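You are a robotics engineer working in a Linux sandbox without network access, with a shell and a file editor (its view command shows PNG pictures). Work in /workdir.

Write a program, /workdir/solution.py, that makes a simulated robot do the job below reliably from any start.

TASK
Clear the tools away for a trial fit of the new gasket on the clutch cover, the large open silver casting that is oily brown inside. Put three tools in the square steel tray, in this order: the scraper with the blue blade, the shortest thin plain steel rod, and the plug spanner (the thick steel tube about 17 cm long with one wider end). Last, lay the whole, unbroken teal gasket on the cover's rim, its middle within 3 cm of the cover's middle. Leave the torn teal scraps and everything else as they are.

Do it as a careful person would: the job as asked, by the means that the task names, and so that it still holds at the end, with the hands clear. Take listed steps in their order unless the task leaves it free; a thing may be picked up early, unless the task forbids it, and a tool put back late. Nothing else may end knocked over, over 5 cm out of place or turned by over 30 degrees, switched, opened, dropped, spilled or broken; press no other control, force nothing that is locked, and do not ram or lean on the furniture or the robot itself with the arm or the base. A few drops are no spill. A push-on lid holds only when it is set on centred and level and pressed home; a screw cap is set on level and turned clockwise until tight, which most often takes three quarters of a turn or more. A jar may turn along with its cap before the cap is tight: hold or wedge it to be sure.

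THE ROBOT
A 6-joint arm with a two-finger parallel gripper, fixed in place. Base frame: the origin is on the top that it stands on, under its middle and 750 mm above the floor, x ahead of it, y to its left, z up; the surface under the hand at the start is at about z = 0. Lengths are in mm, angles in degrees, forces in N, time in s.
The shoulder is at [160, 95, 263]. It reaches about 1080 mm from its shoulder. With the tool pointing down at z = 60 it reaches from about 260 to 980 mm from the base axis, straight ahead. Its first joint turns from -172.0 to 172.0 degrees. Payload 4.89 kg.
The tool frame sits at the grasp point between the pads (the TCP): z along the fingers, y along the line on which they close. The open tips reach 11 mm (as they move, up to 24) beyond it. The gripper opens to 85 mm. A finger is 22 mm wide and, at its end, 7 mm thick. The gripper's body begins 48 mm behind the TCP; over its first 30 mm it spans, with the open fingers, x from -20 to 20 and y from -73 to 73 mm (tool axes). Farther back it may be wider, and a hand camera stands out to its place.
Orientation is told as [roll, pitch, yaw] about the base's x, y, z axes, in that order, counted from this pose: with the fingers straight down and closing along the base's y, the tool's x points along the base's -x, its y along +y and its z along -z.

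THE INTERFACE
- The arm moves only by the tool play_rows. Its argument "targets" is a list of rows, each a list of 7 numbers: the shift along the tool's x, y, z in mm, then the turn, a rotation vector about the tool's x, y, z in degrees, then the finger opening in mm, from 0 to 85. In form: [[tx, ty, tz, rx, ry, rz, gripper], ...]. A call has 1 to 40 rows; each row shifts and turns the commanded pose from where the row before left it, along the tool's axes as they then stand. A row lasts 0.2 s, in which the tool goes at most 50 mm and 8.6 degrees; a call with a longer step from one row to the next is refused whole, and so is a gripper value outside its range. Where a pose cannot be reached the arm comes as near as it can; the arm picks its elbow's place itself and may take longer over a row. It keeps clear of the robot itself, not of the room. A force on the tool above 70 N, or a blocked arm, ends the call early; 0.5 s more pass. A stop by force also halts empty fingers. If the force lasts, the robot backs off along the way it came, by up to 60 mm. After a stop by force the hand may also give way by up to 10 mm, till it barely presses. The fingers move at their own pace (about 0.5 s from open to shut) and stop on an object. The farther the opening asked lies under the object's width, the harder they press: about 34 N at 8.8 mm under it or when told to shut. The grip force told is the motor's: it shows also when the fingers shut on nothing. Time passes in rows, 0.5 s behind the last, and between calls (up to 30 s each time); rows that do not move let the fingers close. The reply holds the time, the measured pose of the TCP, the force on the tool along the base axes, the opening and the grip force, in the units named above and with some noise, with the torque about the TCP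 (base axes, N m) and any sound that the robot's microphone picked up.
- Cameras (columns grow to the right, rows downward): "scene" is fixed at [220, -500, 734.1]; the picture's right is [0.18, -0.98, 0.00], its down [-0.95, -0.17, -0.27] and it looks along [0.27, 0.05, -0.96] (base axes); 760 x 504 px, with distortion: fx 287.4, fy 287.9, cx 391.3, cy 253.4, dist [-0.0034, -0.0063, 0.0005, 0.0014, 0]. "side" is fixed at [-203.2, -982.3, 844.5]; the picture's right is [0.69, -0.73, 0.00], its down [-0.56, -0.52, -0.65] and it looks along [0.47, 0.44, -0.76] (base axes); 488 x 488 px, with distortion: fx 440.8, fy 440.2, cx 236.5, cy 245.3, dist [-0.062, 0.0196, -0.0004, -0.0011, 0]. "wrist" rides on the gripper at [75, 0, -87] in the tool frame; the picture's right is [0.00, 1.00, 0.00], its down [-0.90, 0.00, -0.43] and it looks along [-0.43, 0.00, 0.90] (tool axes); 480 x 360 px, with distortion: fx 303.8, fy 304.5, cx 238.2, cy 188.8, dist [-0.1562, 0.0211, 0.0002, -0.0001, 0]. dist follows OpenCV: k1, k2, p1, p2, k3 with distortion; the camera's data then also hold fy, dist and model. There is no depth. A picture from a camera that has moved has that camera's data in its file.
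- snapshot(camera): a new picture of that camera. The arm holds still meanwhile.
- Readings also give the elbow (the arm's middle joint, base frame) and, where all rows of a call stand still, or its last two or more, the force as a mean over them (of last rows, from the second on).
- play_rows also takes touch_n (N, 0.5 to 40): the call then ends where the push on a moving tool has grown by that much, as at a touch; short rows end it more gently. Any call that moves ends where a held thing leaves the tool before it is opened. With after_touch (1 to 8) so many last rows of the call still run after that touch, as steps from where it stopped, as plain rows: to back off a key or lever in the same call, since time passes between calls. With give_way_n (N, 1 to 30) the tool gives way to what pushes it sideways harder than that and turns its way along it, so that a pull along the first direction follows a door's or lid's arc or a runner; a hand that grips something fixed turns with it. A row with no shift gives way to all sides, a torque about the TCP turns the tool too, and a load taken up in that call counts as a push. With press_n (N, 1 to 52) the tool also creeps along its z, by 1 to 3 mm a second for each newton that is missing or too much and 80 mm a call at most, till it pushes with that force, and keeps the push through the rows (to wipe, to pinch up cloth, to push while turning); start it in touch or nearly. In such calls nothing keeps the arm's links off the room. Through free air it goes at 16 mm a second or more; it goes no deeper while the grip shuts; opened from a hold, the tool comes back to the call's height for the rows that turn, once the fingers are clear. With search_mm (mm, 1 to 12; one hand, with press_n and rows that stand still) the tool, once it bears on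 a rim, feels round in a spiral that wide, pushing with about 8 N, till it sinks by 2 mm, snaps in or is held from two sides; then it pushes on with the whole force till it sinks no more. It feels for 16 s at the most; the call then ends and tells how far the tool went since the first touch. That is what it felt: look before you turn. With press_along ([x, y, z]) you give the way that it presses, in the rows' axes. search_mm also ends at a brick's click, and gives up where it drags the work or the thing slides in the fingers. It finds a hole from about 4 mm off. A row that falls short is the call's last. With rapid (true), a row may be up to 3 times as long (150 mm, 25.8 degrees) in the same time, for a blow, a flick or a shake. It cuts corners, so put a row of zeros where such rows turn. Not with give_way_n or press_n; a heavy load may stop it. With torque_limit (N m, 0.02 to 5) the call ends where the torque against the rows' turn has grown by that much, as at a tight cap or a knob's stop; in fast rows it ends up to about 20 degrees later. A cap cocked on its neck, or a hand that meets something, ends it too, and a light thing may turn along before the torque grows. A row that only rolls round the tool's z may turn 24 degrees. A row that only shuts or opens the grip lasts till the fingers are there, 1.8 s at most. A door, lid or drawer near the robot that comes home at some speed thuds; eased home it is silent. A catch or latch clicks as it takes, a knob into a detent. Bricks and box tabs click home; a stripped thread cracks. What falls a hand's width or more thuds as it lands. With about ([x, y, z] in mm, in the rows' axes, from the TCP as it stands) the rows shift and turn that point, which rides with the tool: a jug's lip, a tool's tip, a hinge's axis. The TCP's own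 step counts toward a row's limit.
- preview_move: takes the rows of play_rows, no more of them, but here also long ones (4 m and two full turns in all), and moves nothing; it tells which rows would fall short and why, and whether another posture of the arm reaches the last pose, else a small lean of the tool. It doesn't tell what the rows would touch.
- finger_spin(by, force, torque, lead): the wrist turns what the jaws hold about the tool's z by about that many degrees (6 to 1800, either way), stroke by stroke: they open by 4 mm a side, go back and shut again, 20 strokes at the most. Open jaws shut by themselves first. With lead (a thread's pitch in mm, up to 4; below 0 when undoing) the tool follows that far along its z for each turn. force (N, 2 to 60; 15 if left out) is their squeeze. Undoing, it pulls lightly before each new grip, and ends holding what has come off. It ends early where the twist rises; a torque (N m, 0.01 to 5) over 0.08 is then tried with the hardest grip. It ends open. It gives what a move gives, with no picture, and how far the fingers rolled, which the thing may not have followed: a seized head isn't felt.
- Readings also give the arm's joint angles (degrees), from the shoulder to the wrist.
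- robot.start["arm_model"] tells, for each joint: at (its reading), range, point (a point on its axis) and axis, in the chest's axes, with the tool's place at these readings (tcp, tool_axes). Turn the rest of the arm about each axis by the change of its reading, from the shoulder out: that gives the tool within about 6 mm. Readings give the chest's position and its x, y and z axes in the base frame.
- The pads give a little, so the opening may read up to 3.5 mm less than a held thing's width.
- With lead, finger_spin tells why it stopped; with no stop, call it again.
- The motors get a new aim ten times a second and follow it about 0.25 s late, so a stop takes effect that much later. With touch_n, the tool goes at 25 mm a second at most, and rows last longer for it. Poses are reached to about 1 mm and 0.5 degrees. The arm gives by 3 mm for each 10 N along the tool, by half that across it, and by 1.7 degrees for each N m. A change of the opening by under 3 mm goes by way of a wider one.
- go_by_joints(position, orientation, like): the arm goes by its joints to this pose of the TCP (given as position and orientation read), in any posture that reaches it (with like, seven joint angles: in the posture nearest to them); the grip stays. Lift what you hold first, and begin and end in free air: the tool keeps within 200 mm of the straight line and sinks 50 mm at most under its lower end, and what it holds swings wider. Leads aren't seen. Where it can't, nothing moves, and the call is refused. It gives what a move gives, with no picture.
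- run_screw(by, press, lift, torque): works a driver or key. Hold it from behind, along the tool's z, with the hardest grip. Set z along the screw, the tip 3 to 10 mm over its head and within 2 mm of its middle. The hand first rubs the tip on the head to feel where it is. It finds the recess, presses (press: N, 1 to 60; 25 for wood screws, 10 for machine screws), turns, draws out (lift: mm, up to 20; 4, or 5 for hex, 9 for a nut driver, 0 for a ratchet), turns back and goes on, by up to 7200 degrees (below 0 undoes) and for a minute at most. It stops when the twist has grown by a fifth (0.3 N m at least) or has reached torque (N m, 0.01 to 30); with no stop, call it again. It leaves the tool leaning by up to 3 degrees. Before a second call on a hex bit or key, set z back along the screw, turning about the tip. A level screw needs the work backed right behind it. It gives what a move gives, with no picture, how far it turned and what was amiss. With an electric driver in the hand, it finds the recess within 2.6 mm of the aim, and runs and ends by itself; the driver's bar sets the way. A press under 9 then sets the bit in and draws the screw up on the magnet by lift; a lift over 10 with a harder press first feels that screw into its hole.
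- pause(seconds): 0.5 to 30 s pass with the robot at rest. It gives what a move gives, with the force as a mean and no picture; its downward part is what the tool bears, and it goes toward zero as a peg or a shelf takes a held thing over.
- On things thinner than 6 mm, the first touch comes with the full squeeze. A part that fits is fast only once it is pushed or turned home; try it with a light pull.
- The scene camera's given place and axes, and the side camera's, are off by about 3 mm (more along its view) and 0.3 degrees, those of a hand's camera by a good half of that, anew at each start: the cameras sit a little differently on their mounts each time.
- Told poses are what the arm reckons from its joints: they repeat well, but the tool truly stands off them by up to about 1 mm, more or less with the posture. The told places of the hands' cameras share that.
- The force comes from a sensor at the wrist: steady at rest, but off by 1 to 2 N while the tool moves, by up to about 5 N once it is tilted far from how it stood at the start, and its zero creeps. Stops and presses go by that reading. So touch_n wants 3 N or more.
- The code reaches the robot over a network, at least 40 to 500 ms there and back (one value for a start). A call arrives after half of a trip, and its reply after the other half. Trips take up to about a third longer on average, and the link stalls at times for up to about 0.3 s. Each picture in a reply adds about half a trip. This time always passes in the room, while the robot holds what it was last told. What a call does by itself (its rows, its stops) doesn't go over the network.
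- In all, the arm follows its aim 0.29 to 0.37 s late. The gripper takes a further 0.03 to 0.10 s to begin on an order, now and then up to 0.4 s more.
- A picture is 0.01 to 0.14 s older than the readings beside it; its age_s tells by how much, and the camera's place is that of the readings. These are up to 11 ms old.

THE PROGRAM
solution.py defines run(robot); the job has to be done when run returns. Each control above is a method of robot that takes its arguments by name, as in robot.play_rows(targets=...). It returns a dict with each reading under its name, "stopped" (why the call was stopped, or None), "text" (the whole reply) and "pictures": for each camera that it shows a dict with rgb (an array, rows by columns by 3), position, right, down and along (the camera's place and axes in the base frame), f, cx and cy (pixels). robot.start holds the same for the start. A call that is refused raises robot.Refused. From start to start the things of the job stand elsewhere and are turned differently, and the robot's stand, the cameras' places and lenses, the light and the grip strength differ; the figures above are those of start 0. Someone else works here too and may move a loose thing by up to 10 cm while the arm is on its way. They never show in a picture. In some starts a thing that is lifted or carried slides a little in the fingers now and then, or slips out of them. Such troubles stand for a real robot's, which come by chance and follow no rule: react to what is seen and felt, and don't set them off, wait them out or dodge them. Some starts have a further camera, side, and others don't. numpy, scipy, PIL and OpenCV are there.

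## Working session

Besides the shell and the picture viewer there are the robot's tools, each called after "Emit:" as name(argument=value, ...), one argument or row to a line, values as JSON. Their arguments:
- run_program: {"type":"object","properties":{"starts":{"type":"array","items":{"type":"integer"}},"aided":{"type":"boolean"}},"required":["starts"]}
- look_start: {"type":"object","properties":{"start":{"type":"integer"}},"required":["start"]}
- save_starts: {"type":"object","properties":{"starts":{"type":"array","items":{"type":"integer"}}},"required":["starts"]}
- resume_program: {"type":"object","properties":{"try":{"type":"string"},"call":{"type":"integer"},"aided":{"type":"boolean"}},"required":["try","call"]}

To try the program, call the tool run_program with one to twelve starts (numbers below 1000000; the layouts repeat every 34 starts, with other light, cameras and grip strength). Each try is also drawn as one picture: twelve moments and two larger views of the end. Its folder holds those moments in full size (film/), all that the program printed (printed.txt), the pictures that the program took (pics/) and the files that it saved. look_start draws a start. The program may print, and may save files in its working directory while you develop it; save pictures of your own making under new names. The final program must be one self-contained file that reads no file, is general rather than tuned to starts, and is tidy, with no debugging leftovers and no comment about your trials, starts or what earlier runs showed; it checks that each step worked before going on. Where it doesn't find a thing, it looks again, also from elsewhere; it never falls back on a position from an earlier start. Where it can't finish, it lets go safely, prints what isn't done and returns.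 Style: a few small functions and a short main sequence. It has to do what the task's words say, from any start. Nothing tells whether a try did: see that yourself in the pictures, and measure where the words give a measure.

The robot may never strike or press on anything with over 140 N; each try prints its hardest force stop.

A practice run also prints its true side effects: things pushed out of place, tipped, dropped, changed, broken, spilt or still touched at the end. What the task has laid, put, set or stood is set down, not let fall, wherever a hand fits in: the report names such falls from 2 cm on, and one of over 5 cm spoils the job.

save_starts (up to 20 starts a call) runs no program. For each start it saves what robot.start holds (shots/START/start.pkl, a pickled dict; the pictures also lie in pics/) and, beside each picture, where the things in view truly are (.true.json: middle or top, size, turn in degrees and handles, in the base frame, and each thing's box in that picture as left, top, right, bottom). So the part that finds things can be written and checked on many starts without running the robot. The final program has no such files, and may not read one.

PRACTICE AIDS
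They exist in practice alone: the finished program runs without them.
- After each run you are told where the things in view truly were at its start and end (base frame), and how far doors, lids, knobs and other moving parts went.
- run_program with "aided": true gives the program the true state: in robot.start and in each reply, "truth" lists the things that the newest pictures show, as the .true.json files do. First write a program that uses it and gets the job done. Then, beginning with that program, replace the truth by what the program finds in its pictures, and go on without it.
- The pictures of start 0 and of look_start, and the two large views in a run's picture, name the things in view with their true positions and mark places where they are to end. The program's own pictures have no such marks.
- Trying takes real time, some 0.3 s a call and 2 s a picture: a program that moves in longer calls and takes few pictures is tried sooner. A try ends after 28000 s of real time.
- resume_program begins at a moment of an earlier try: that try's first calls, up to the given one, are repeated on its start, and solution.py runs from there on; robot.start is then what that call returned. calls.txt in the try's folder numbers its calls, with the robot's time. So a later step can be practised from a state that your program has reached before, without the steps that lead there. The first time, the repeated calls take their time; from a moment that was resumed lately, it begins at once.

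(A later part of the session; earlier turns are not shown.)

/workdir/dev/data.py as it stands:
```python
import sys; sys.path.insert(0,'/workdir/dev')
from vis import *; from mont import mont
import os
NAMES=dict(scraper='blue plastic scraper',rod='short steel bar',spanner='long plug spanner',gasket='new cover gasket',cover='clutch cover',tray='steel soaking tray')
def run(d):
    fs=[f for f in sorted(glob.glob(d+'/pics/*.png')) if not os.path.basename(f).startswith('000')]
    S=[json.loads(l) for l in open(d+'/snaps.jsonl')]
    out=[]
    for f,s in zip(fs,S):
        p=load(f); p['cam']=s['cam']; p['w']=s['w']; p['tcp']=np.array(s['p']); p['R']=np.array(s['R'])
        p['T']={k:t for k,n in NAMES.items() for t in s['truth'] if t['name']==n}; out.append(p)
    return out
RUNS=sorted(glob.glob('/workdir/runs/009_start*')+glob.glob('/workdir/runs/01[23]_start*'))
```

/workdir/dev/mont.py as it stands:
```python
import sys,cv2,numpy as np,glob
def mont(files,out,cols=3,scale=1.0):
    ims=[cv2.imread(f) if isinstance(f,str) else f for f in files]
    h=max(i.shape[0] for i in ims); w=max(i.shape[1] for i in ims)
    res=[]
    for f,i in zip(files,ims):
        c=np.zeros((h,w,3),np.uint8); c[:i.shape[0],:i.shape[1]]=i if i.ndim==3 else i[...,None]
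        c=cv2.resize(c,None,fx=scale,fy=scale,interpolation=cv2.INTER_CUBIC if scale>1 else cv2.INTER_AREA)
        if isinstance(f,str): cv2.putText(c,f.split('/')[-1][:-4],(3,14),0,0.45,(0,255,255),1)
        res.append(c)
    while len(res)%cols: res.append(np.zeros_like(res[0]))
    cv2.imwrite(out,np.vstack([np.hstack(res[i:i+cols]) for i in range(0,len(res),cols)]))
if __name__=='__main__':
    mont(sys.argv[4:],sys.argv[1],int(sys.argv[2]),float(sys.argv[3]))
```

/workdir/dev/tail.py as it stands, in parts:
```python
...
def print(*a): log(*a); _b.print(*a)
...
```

View /workdir/runs/014_start30/film.png

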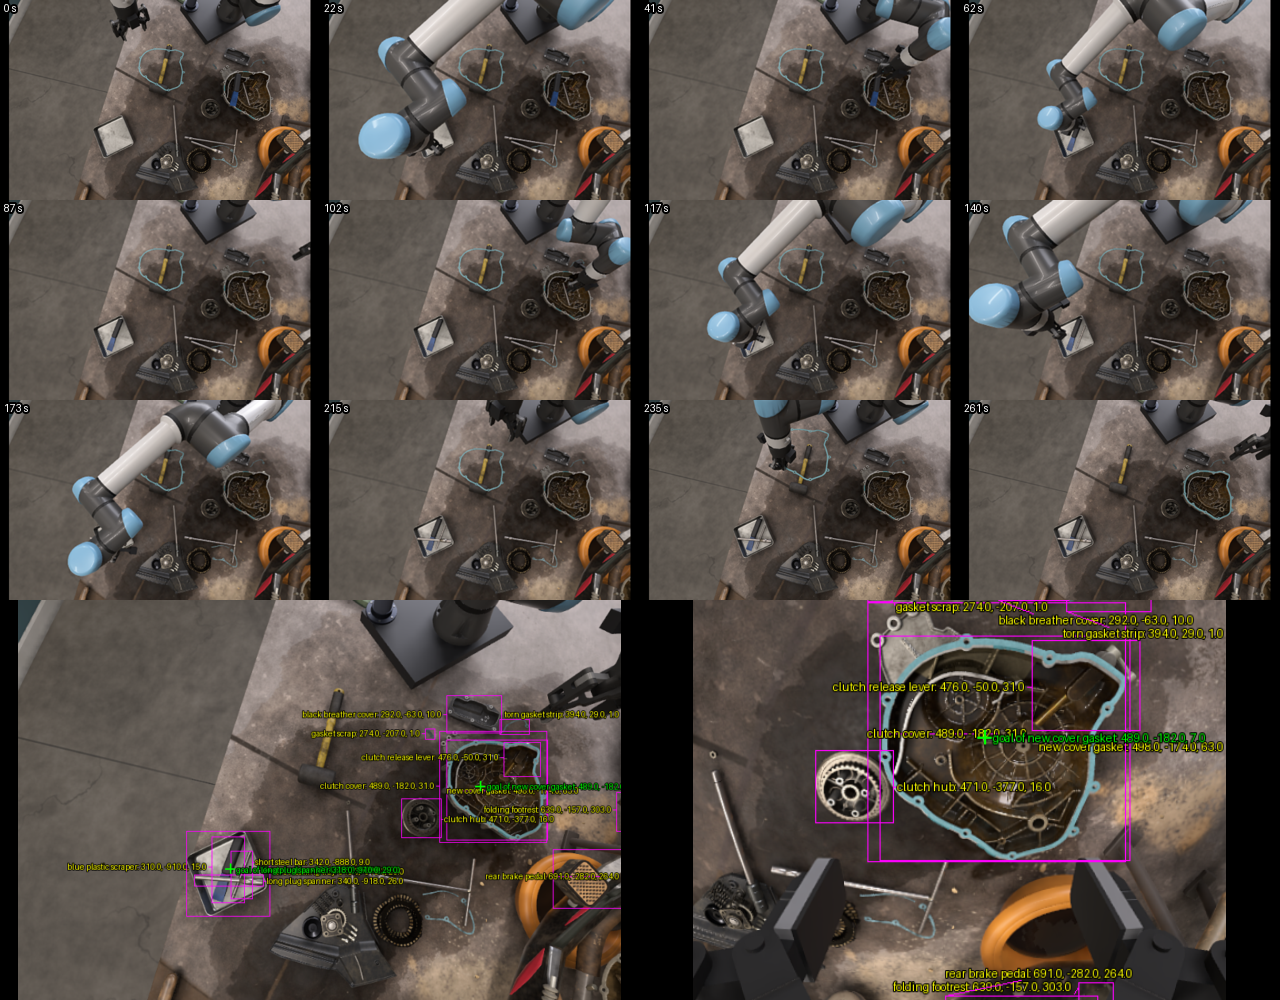

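```bash
cd /workdir; ls runs/014_start30/pics | grep png | tr '\n' ' '; cd runs/014_start30/pics; python3 /workdir/dev/mont.py /workdir/view/m1.png 3 1.3 030_wrist.png 061_wrist.png 063_wrist.png 086_wrist.png 088_wrist.png 110_wrist.png
```

```text
000_scene.png 000_side.png 000_wrist.png 003_wrist.png 005_wrist.png 008_wrist.png 010_wrist.png 013_wrist.png 015_wrist.png 018_wrist.png 020_wrist.png 023_wrist.png 031_wrist.png 039_wrist.png 041_wrist.png 044_wrist.png 046_wrist.png 049_wrist.png 051_wrist.png 053_wrist.png 056_wrist.png 058_wrist.png 063_wrist.png 071_wrist.png 079_wrist.png 081_wrist.png 083_wrist.png 086_wrist.png 089_wrist.png 091_wrist.png 095_wrist.png 102_wrist.png 109_wrist.png 111_wrist.png 114_wrist.png 116_wrist.png 119_wrist.png 121_wrist.png 123_wrist.png 128_scene.png 130_scene.png 131_wrist.png 137_wrist.png 139_wrist.png [ WARN:0@0.007] global loadsave.cpp:275 findDecoder imread_('030_wrist.png'): can't open/read file: check file path/integrity
[ WARN:0@0.007] global loadsave.cpp:275 findDecoder imread_('061_wrist.png'): can't open/read file: check file path/integrity
[ WARN:0@0.019] global loadsave.cpp:275 findDecoder imread_('088_wrist.png'): can't open/read file: check file path/integrity
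[ WARN:0@0.019] global loadsave.cpp:275 findDecoder imread_('110_wrist.png'): can't open/read file: check file path/integrity
Traceback (most recent call last):
  File "/workdir/dev/mont.py", line 14, in <module>
    mont(sys.argv[4:],sys.argv[1],int(sys.argv[2]),float(sys.argv[3]))
    ~~~~^^^^^^^^^^^^^^^^^^^^^^^^^^^^^^^^^^^^^^^^^^^^^^^^^^^^^^^^^^^^^^
  File "/workdir/dev/mont.py", line 4, in mont
    h=max(i.shape[0] for i in ims); w=max(i.shape[1] for i in ims)
  File "/workdir/dev/mont.py", line 4, in <genexpr>
    h=max(i.shape[0] for i in ims); w=max(i.shape[1] for i in ims)
          ^^^^^^^
AttributeError: 'NoneType' object has no attribute 'shape'
```

View /workdir/view/m1.png

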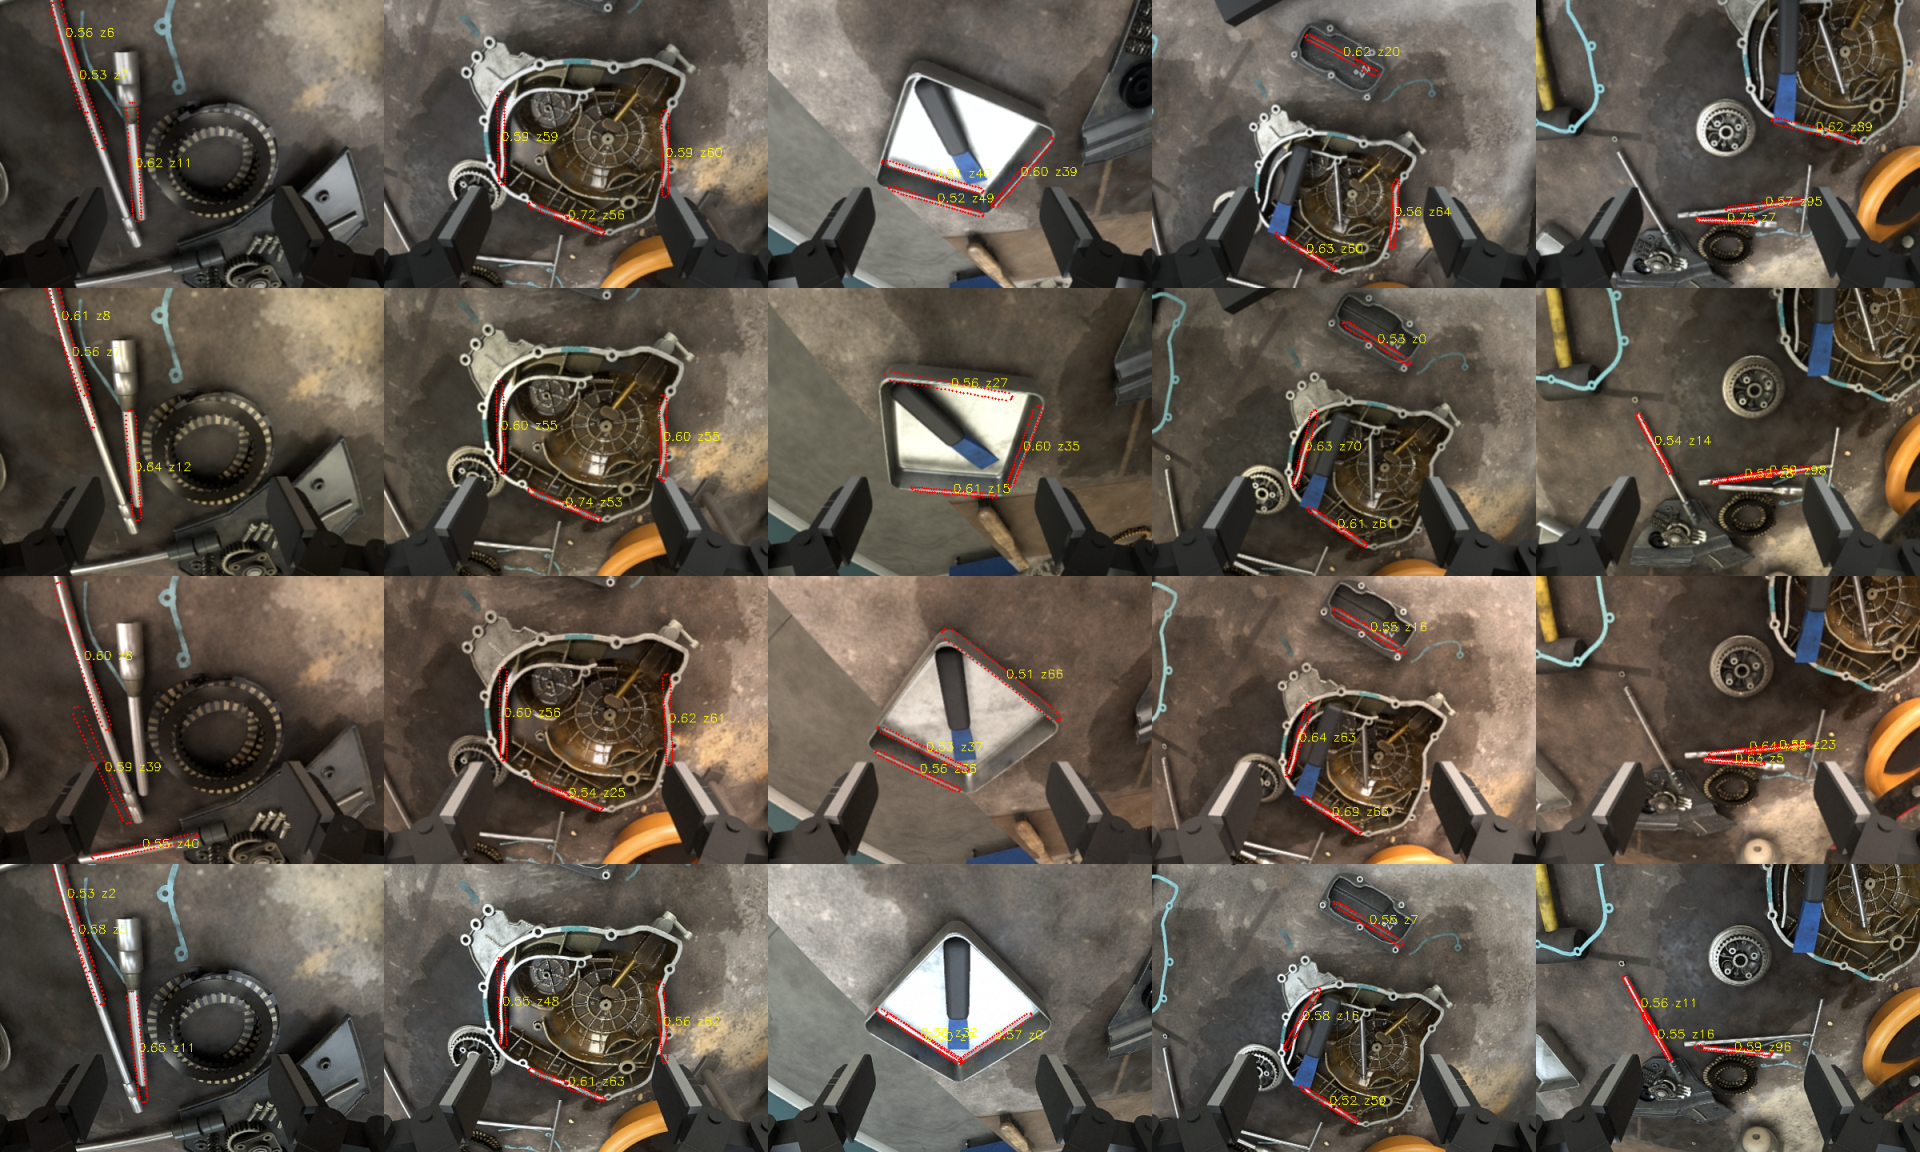

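```bash
cd /workdir/runs/014_start30/pics; python3 /workdir/dev/mont.py /workdir/view/m3.png 3 1.1 079_wrist.png 081_wrist.png 109_wrist.png 111_wrist.png 089_wrist.png 137_wrist.png; cd /workdir; python3 - <<'E'
import sys; sys.path.insert(0,'dev')
from data import *
print([(r[33]['T']['spanner']['centre'][2],r[33]['T']['spanner']['tilt']) for r in map(run,RUNS) if len(r)>33])
E
```

```text
[(23.0, 40), (20.0, 88), (21.0, 58), (25.0, 64), (25.0, 77), (25.0, 24), (20.0, 102), (10.0, 9), (23.0, 53), (27.0, 40), (21.0, 94), (25.0, 53), (25.0, 53), (25.0, 71), (23.0, 40), (27.0, 42), (20.0, 93), (25.0, 66), (21.0, 71), (25.0, 60), (22.0, 55), (25.0, 68), (25.0, 64), (25.0, 36), (25.0, 9)]
```

View /workdir/view/m3.png

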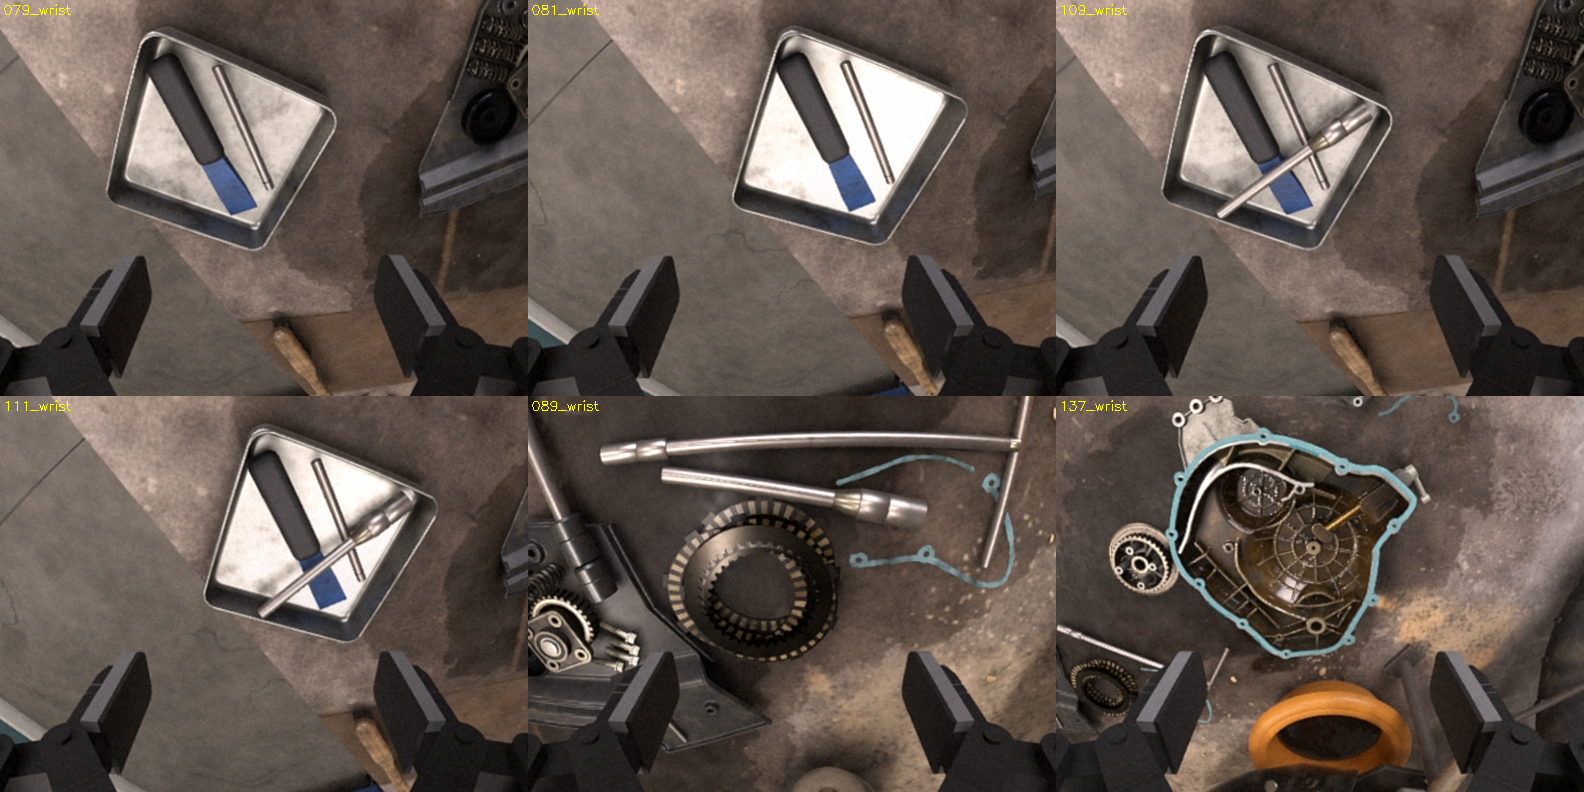

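Emit:
run_program(
  starts=[31,32,33,36,48,57],
  aided=true,
)

```text
start 31: the program ran to its end; ended at 249 s after 126 calls; force stops 0; side effects: none; picture: runs/015_start31/film.png
truly, at the start (base frame, mm): blue plastic scraper middle [415.0, -194.0, 73.0], turned -45.0 degrees; steel soaking tray middle [362.0, -946.0, 20.0], turned 173.0 degrees; short steel bar middle [471.0, -129.0, 24.0], turned -49.0 degrees; long plug spanner middle [597.0, -486.0, 10.0], turned -45.0 degrees; new cover gasket middle [88.0, -457.0, 43.0], turned -45.0 degrees; clutch cover middle [454.0, -147.0, 31.0], turned -45.0 degrees; rubber mallet middle [92.0, -445.0, 29.0], turned -45.0 degrees; small nut middle [290.0, -497.0, 3.0], turned -35.0 degrees; socket extension bar middle [418.0, -568.0, 13.0], turned -45.0 degrees; clutch hub middle [436.0, -342.0, 16.0], turned -45.0 degrees; used clutch spring middle [483.0, -683.0, 12.0], turned -78.0 degrees; used clutch spring middle [507.0, -662.0, 20.0], turned -45.0 degrees; used clutch spring middle [487.0, -702.0, 12.0], turned -78.0 degrees; gasket scrap middle [239.0, -172.0, 1.0], turned -45.0 degrees
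truly, at the end (base frame, mm): blue plastic scraper middle [356.0, -948.0, 15.0], turned -49.0 degrees; steel soaking tray middle [362.0, -946.0, 20.0], turned 173.0 degrees; short steel bar middle [387.0, -923.0, 9.0], turned -80.0 degrees; long plug spanner middle [379.0, -949.0, 32.0], turned -40.0 degrees; new cover gasket middle [461.0, -140.0, 63.0], turned -44.0 degrees; clutch cover middle [453.0, -147.0, 31.0], turned -45.0 degrees; folding footrest middle [604.0, -122.0, 303.0], turned to -0.0 degrees (shut 0.0, open 80.0); rear brake pedal middle [656.0, -247.0, 264.0], turned to -0.0 degrees (shut 0.0, open 11.0); clutch release lever middle [440.0, -15.0, 31.0], turned to -0.0 degrees (shut 0.0, open 35.0); gasket scrap middle [239.0, -172.0, 1.0], turned -45.0 degrees; black breather cover middle [256.0, -28.0, 10.0], turned -45.0 degrees; clutch hub middle [436.0, -342.0, 16.0], turned -45.0 degrees; torn gasket strip middle [359.0, 64.0, 1.0], turned -45.0 degrees
truly, parts that move: folding footrest turns from 0 (shut) to 80 (open) degrees: -0 at the start, -0 to -0 on the way, -0 at the end; rear brake pedal turns from 0 (shut) to 11 (open) degrees: -0 at the start, -0 to -0 on the way, -0 at the end; clutch release lever turns from 0 (shut) to 35 (open) degrees: -0 at the start, -0 to -0 on the way, -0 at the end
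Setback: the fingers did not close on the scraper
Done: put the scraper in the tray
Done: put the short rod in the tray
Done: put the plug spanner in the tray
Done: lay the gasket on the cover

start 32: the program ran to its end; ended at 238 s after 112 calls; force stops 0; side effects: none; picture: runs/015_start32/film.png
truly, at the start (base frame, mm): blue plastic scraper middle [416.0, -194.0, 73.0], turned -45.0 degrees; steel soaking tray middle [191.0, -860.0, 20.0], turned -130.0 degrees; short steel bar middle [471.0, -129.0, 24.0], turned -49.0 degrees; long plug spanner middle [597.0, -485.0, 10.0], turned -45.0 degrees; new cover gasket middle [88.0, -457.0, 43.0], turned -45.0 degrees; clutch cover middle [454.0, -147.0, 31.0], turned -45.0 degrees; folding footrest middle [604.0, -122.0, 303.0], turned to -0.0 degrees (shut 0.0, open 80.0); clutch release lever middle [440.0, -14.0, 31.0], turned to -0.0 degrees (shut 0.0, open 35.0); rear brake pedal middle [656.0, -246.0, 264.0], turned to -0.0 degrees (shut 0.0, open 11.0); torn gasket strip middle [359.0, 64.0, 1.0], turned -45.0 degrees; black breather cover middle [256.0, -28.0, 10.0], turned -45.0 degrees; dried mud crumb middle [697.0, -154.0, 4.0], turned -45.0 degrees; gasket scrap middle [239.0, -171.0, 1.0], turned -45.0 degrees; clutch hub middle [436.0, -342.0, 16.0], turned -45.0 degrees; rear wheel middle [589.0, 336.0, 322.0], turned to 0.0 degrees (shut 0.0, open 360.0); dried mud crumb middle [674.0, -305.0, 3.0], turned 5.0 degrees
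truly, at the end (base frame, mm): blue plastic scraper middle [195.0, -856.0, 15.0], turned -87.0 degrees; steel soaking tray middle [191.0, -862.0, 20.0], turned -130.0 degrees; short steel bar middle [157.0, -863.0, 9.0], turned -113.0 degrees; long plug spanner middle [176.0, -881.0, 26.0], turned 87.0 degrees; new cover gasket middle [464.0, -140.0, 63.0], turned -45.0 degrees; clutch cover middle [454.0, -147.0, 31.0], turned -45.0 degrees; folding footrest middle [604.0, -122.0, 303.0], turned to -0.0 degrees (shut 0.0, open 80.0); rear brake pedal middle [656.0, -246.0, 264.0], turned to -0.0 degrees (shut 0.0, open 11.0); clutch release lever middle [440.0, -14.0, 31.0], turned to -0.0 degrees (shut 0.0, open 35.0); gasket scrap middle [239.0, -171.0, 1.0], turned -45.0 degrees; black breather cover middle [256.0, -28.0, 10.0], turned -45.0 degrees; clutch hub middle [436.0, -342.0, 16.0], turned -45.0 degrees; torn gasket strip middle [359.0, 64.0, 1.0], turned -45.0 degrees
truly, parts that move: folding footrest turns from 0 (shut) to 80 (open) degrees: -0 at the start, -0 to -0 on the way, -0 at the end; clutch release lever turns from 0 (shut) to 35 (open) degrees: -0 at the start, -0 to -0 on the way, -0 at the end; rear brake pedal turns from 0 (shut) to 11 (open) degrees: -0 at the start, -0 to -0 on the way, -0 at the end; rear wheel turns from 0 (shut) to 360 (open) degrees: 0 at the start, 0 to 0 on the way, 0 at the end; yellow oil pump gear turns from 0 (shut) to 360 (open) degrees: 0 at the start, 0 to 0 on the way, 0 at the end
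Done: put the scraper in the tray
Done: put the short rod in the tray
Done: put the plug spanner in the tray
Done: lay the gasket on the cover

start 33: the program ran to its end; ended at 251 s after 112 calls; force stops 0; side effects: none; picture: runs/015_start33/film.png
truly, at the start (base frame, mm): blue plastic scraper middle [451.0, -229.0, 73.0], turned -45.0 degrees; steel soaking tray middle [362.0, -921.0, 20.0], turned 10.0 degrees; short steel bar middle [507.0, -164.0, 24.0], turned -49.0 degrees; long plug spanner middle [632.0, -521.0, 10.0], turned -45.0 degrees; new cover gasket middle [124.0, -493.0, 43.0], turned -45.0 degrees; clutch cover middle [489.0, -182.0, 31.0], turned -45.0 degrees; folding footrest middle [639.0, -157.0, 303.0], turned to -0.0 degrees (shut 0.0, open 80.0); rear brake pedal middle [691.0, -282.0, 264.0], turned to -0.0 degrees (shut 0.0, open 11.0); clutch release lever middle [476.0, -50.0, 31.0], turned to -0.0 degrees (shut 0.0, open 35.0); gasket scrap middle [274.0, -207.0, 1.0], turned -45.0 degrees; black breather cover middle [292.0, -63.0, 10.0], turned -45.0 degrees; clutch hub middle [471.0, -377.0, 16.0], turned -45.0 degrees; torn gasket strip middle [394.0, 29.0, 1.0], turned -45.0 degrees; dried mud crumb middle [733.0, -190.0, 4.0], turned -45.0 degrees; T-handle socket wrench middle [610.0, -478.0, 7.0], turned -45.0 degrees; thin gasket shred middle [672.0, -453.0, 1.0], turned -45.0 degrees
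truly, at the end (base frame, mm): blue plastic scraper middle [353.0, -919.0, 15.0], turned -33.0 degrees; steel soaking tray middle [362.0, -921.0, 20.0], turned 10.0 degrees; short steel bar middle [379.0, -891.0, 9.0], turned -62.0 degrees; long plug spanner middle [388.0, -925.0, 22.0], turned 163.0 degrees; new cover gasket middle [500.0, -176.0, 63.0], turned -45.0 degrees; clutch cover middle [489.0, -182.0, 31.0], turned -45.0 degrees; folding footrest middle [639.0, -157.0, 303.0], turned to -0.0 degrees (shut 0.0, open 80.0); rear brake pedal middle [691.0, -282.0, 264.0], turned to -0.0 degrees (shut 0.0, open 11.0); clutch release lever middle [476.0, -50.0, 31.0], turned to -0.0 degrees (shut 0.0, open 35.0); gasket scrap middle [274.0, -207.0, 1.0], turned -45.0 degrees; black breather cover middle [292.0, -63.0, 10.0], turned -45.0 degrees; clutch hub middle [471.0, -377.0, 16.0], turned -45.0 degrees; torn gasket strip middle [394.0, 29.0, 1.0], turned -45.0 degrees
truly, parts that move: folding footrest turns from 0 (shut) to 80 (open) degrees: -0 at the start, -0 to -0 on the way, -0 at the end; rear brake pedal turns from 0 (shut) to 11 (open) degrees: -0 at the start, -0 to -0 on the way, -0 at the end; clutch release lever turns from 0 (shut) to 35 (open) degrees: -0 at the start, -0 to -0 on the way, -0 at the end; yellow oil pump gear turns from 0 (shut) to 360 (open) degrees: 0 at the start, 0 to 0 on the way, 0 at the end
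Done: put the scraper in the tray
Done: put the short rod in the tray
Done: put the plug spanner in the tray
Done: lay the gasket on the cover

start 36: the program ran to its end; ended at 233 s after 112 calls; force stops 0; side effects: none; picture: runs/015_start36/film.png
truly, at the start (base frame, mm): blue plastic scraper middle [416.0, -194.0, 73.0], turned -45.0 degrees; steel soaking tray middle [350.0, -983.0, 20.0], turned 10.0 degrees; short steel bar middle [471.0, -129.0, 24.0], turned -49.0 degrees; long plug spanner middle [597.0, -485.0, 10.0], turned -45.0 degrees; new cover gasket middle [88.0, -457.0, 43.0], turned -45.0 degrees; clutch cover middle [454.0, -147.0, 31.0], turned -45.0 degrees; small nut middle [291.0, -497.0, 3.0], turned -35.0 degrees; clutch hub middle [436.0, -342.0, 16.0], turned -45.0 degrees; socket extension bar middle [418.0, -568.0, 13.0], turned -45.0 degrees; rear brake pedal middle [656.0, -246.0, 264.0], turned to -0.0 degrees (shut 0.0, open 11.0); rubber mallet middle [92.0, -445.0, 29.0], turned -45.0 degrees; T-handle socket wrench middle [575.0, -443.0, 7.0], turned -45.0 degrees; steel socket middle [537.0, -634.0, 14.0], turned -118.0 degrees; used clutch spring middle [507.0, -662.0, 20.0], turned -45.0 degrees; folding footrest middle [604.0, -122.0, 303.0], turned to -0.0 degrees (shut 0.0, open 80.0); used clutch spring middle [483.0, -683.0, 12.0], turned -78.0 degrees
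truly, at the end (base frame, mm): blue plastic scraper middle [343.0, -984.0, 15.0], turned -33.0 degrees; steel soaking tray middle [350.0, -983.0, 20.0], turned 10.0 degrees; short steel bar middle [366.0, -953.0, 9.0], turned -62.0 degrees; long plug spanner middle [380.0, -982.0, 24.0], turned -14.0 degrees; new cover gasket middle [463.0, -144.0, 63.0], turned -45.0 degrees; clutch cover middle [454.0, -147.0, 31.0], turned -45.0 degrees; folding footrest middle [604.0, -122.0, 303.0], turned to -0.0 degrees (shut 0.0, open 80.0); rear brake pedal middle [656.0, -246.0, 264.0], turned to -0.0 degrees (shut 0.0, open 11.0); clutch release lever middle [440.0, -14.0, 31.0], turned to -0.0 degrees (shut 0.0, open 35.0); gasket scrap middle [239.0, -171.0, 1.0], turned -45.0 degrees; black breather cover middle [256.0, -28.0, 10.0], turned -45.0 degrees; clutch hub middle [436.0, -342.0, 16.0], turned -45.0 degrees; torn gasket strip middle [359.0, 64.0, 1.0], turned -45.0 degrees
truly, parts that move: rear brake pedal turns from 0 (shut) to 11 (open) degrees: -0 at the start, -0 to -0 on the way, -0 at the end; folding footrest turns from 0 (shut) to 80 (open) degrees: -0 at the start, -0 to -0 on the way, -0 at the end; clutch release lever turns from 0 (shut) to 35 (open) degrees: -0 at the start, -0 to -0 on the way, -0 at the end; yellow oil pump gear turns from 0 (shut) to 360 (open) degrees: 0 at the start, 0 to 0 on the way, 0 at the end
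Done: put the scraper in the tray
Done: put the short rod in the tray
Done: put the plug spanner in the tray
Done: lay the gasket on the cover

start 48: the program ran to its end; ended at 355 s after 135 calls; force stops 0; side effects: none; picture: runs/015_start48/film.png
truly, at the start (base frame, mm): blue plastic scraper middle [416.0, -264.0, 73.0], turned -45.0 degrees; steel soaking tray middle [335.0, -924.0, 20.0], turned -42.0 degrees; short steel bar middle [471.0, -200.0, 24.0], turned -49.0 degrees; long plug spanner middle [597.0, -556.0, 10.0], turned -45.0 degrees; new cover gasket middle [88.0, -528.0, 43.0], turned -45.0 degrees; clutch cover middle [454.0, -218.0, 31.0], turned -45.0 degrees; folding footrest middle [604.0, -193.0, 303.0], turned to -0.0 degrees (shut 0.0, open 80.0); gasket scrap middle [239.0, -242.0, 1.0], turned -45.0 degrees; clutch hub middle [436.0, -413.0, 16.0], turned -45.0 degrees; rear brake pedal middle [656.0, -317.0, 264.0], turned to -0.0 degrees (shut 0.0, open 11.0); clutch release lever middle [440.0, -85.0, 31.0], turned to -0.0 degrees (shut 0.0, open 35.0); black breather cover middle [256.0, -99.0, 10.0], turned -45.0 degrees; small nut middle [291.0, -568.0, 3.0], turned -35.0 degrees; torn gasket strip middle [359.0, -7.0, 1.0], turned -45.0 degrees; T-handle socket wrench middle [575.0, -514.0, 7.0], turned -45.0 degrees; rubber mallet middle [92.0, -516.0, 29.0], turned -45.0 degrees
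truly, at the end (base frame, mm): blue plastic scraper middle [339.0, -917.0, 15.0], turned -89.0 degrees; steel soaking tray middle [335.0, -924.0, 20.0], turned -42.0 degrees; short steel bar middle [299.0, -924.0, 9.0], turned -114.0 degrees; long plug spanner middle [327.0, -939.0, 27.0], turned 87.0 degrees; new cover gasket middle [464.0, -212.0, 63.0], turned -44.0 degrees; clutch cover middle [454.0, -217.0, 31.0], turned -45.0 degrees; folding footrest middle [604.0, -193.0, 303.0], turned to -0.0 degrees (shut 0.0, open 80.0); rear brake pedal middle [656.0, -317.0, 264.0], turned to -0.0 degrees (shut 0.0, open 11.0); clutch release lever middle [440.0, -84.0, 31.0], turned to -0.0 degrees (shut 0.0, open 35.0); gasket scrap middle [239.0, -242.0, 1.0], turned -45.0 degrees; black breather cover middle [256.0, -99.0, 10.0], turned -45.0 degrees; clutch hub middle [436.0, -413.0, 16.0], turned -45.0 degrees; torn gasket strip middle [359.0, -7.0, 1.0], turned -45.0 degrees
truly, parts that move: folding footrest turns from 0 (shut) to 80 (open) degrees: -0 at the start, -0 to -0 on the way, -0 at the end; rear brake pedal turns from 0 (shut) to 11 (open) degrees: -0 at the start, -0 to -0 on the way, -0 at the end; clutch release lever turns from 0 (shut) to 35 (open) degrees: -0 at the start, -0 to -0 on the way, -0 at the end; rear wheel turns from 0 (shut) to 360 (open) degrees: 0 at the start, 0 to 0 on the way, 0 at the end
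Done: put the scraper in the tray
Done: put the short rod in the tray
Done: put the plug spanner in the tray
Setback: the gasket met something above the rim
Done: lay the gasket on the cover

start 57: the program ran to its end; ended at 233 s after 112 calls; force stops 0; side effects: none; picture: runs/015_start57/film.png
truly, at the start (base frame, mm): blue plastic scraper middle [416.0, -264.0, 73.0], turned -45.0 degrees; steel soaking tray middle [308.0, -1016.0, 20.0], turned 16.0 degrees; short steel bar middle [471.0, -200.0, 24.0], turned -49.0 degrees; long plug spanner middle [597.0, -556.0, 10.0], turned -45.0 degrees; new cover gasket middle [88.0, -528.0, 43.0], turned -45.0 degrees; clutch cover middle [454.0, -218.0, 31.0], turned -45.0 degrees; rubber mallet middle [92.0, -516.0, 29.0], turned -45.0 degrees; small nut middle [291.0, -568.0, 3.0], turned -35.0 degrees
truly, at the end (base frame, mm): blue plastic scraper middle [313.0, -1014.0, 15.0], turned -122.0 degrees; steel soaking tray middle [308.0, -1016.0, 20.0], turned 16.0 degrees; short steel bar middle [275.0, -999.0, 9.0], turned -147.0 degrees; long plug spanner middle [286.0, -1024.0, 26.0], turned 51.0 degrees; new cover gasket middle [462.0, -211.0, 63.0], turned -44.0 degrees; clutch cover middle [454.0, -218.0, 31.0], turned -45.0 degrees; folding footrest middle [604.0, -193.0, 303.0], turned to -0.0 degrees (shut 0.0, open 80.0); rear brake pedal middle [656.0, -317.0, 264.0], turned to -0.0 degrees (shut 0.0, open 11.0); clutch release lever middle [440.0, -85.0, 31.0], turned to -0.0 degrees (shut 0.0, open 35.0); gasket scrap middle [239.0, -242.0, 1.0], turned -45.0 degrees; black breather cover middle [256.0, -99.0, 10.0], turned -45.0 degrees; clutch hub middle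 [436.0, -413.0, 16.0], turned -45.0 degrees; torn gasket strip middle [359.0, -7.0, 1.0], turned -45.0 degrees
truly, parts that move: folding footrest turns from 0 (shut) to 80 (open) degrees: -0 at the start, -0 to -0 on the way, -0 at the end; clutch release lever turns from 0 (shut) to 35 (open) degrees: -0 at the start, -0 to -0 on the way, -0 at the end; rear brake pedal turns from 0 (shut) to 11 (open) degrees: -0 at the start, -0 to -0 on the way, -0 at the end; rear wheel turns from 0 (shut) to 360 (open) degrees: 0 at the start, 0 to 0 on the way, 0 at the end
Done: put the scraper in the tray
Done: put the short rod in the tray
Done: put the plug spanner in the tray
Done: lay the gasket on the cover
```

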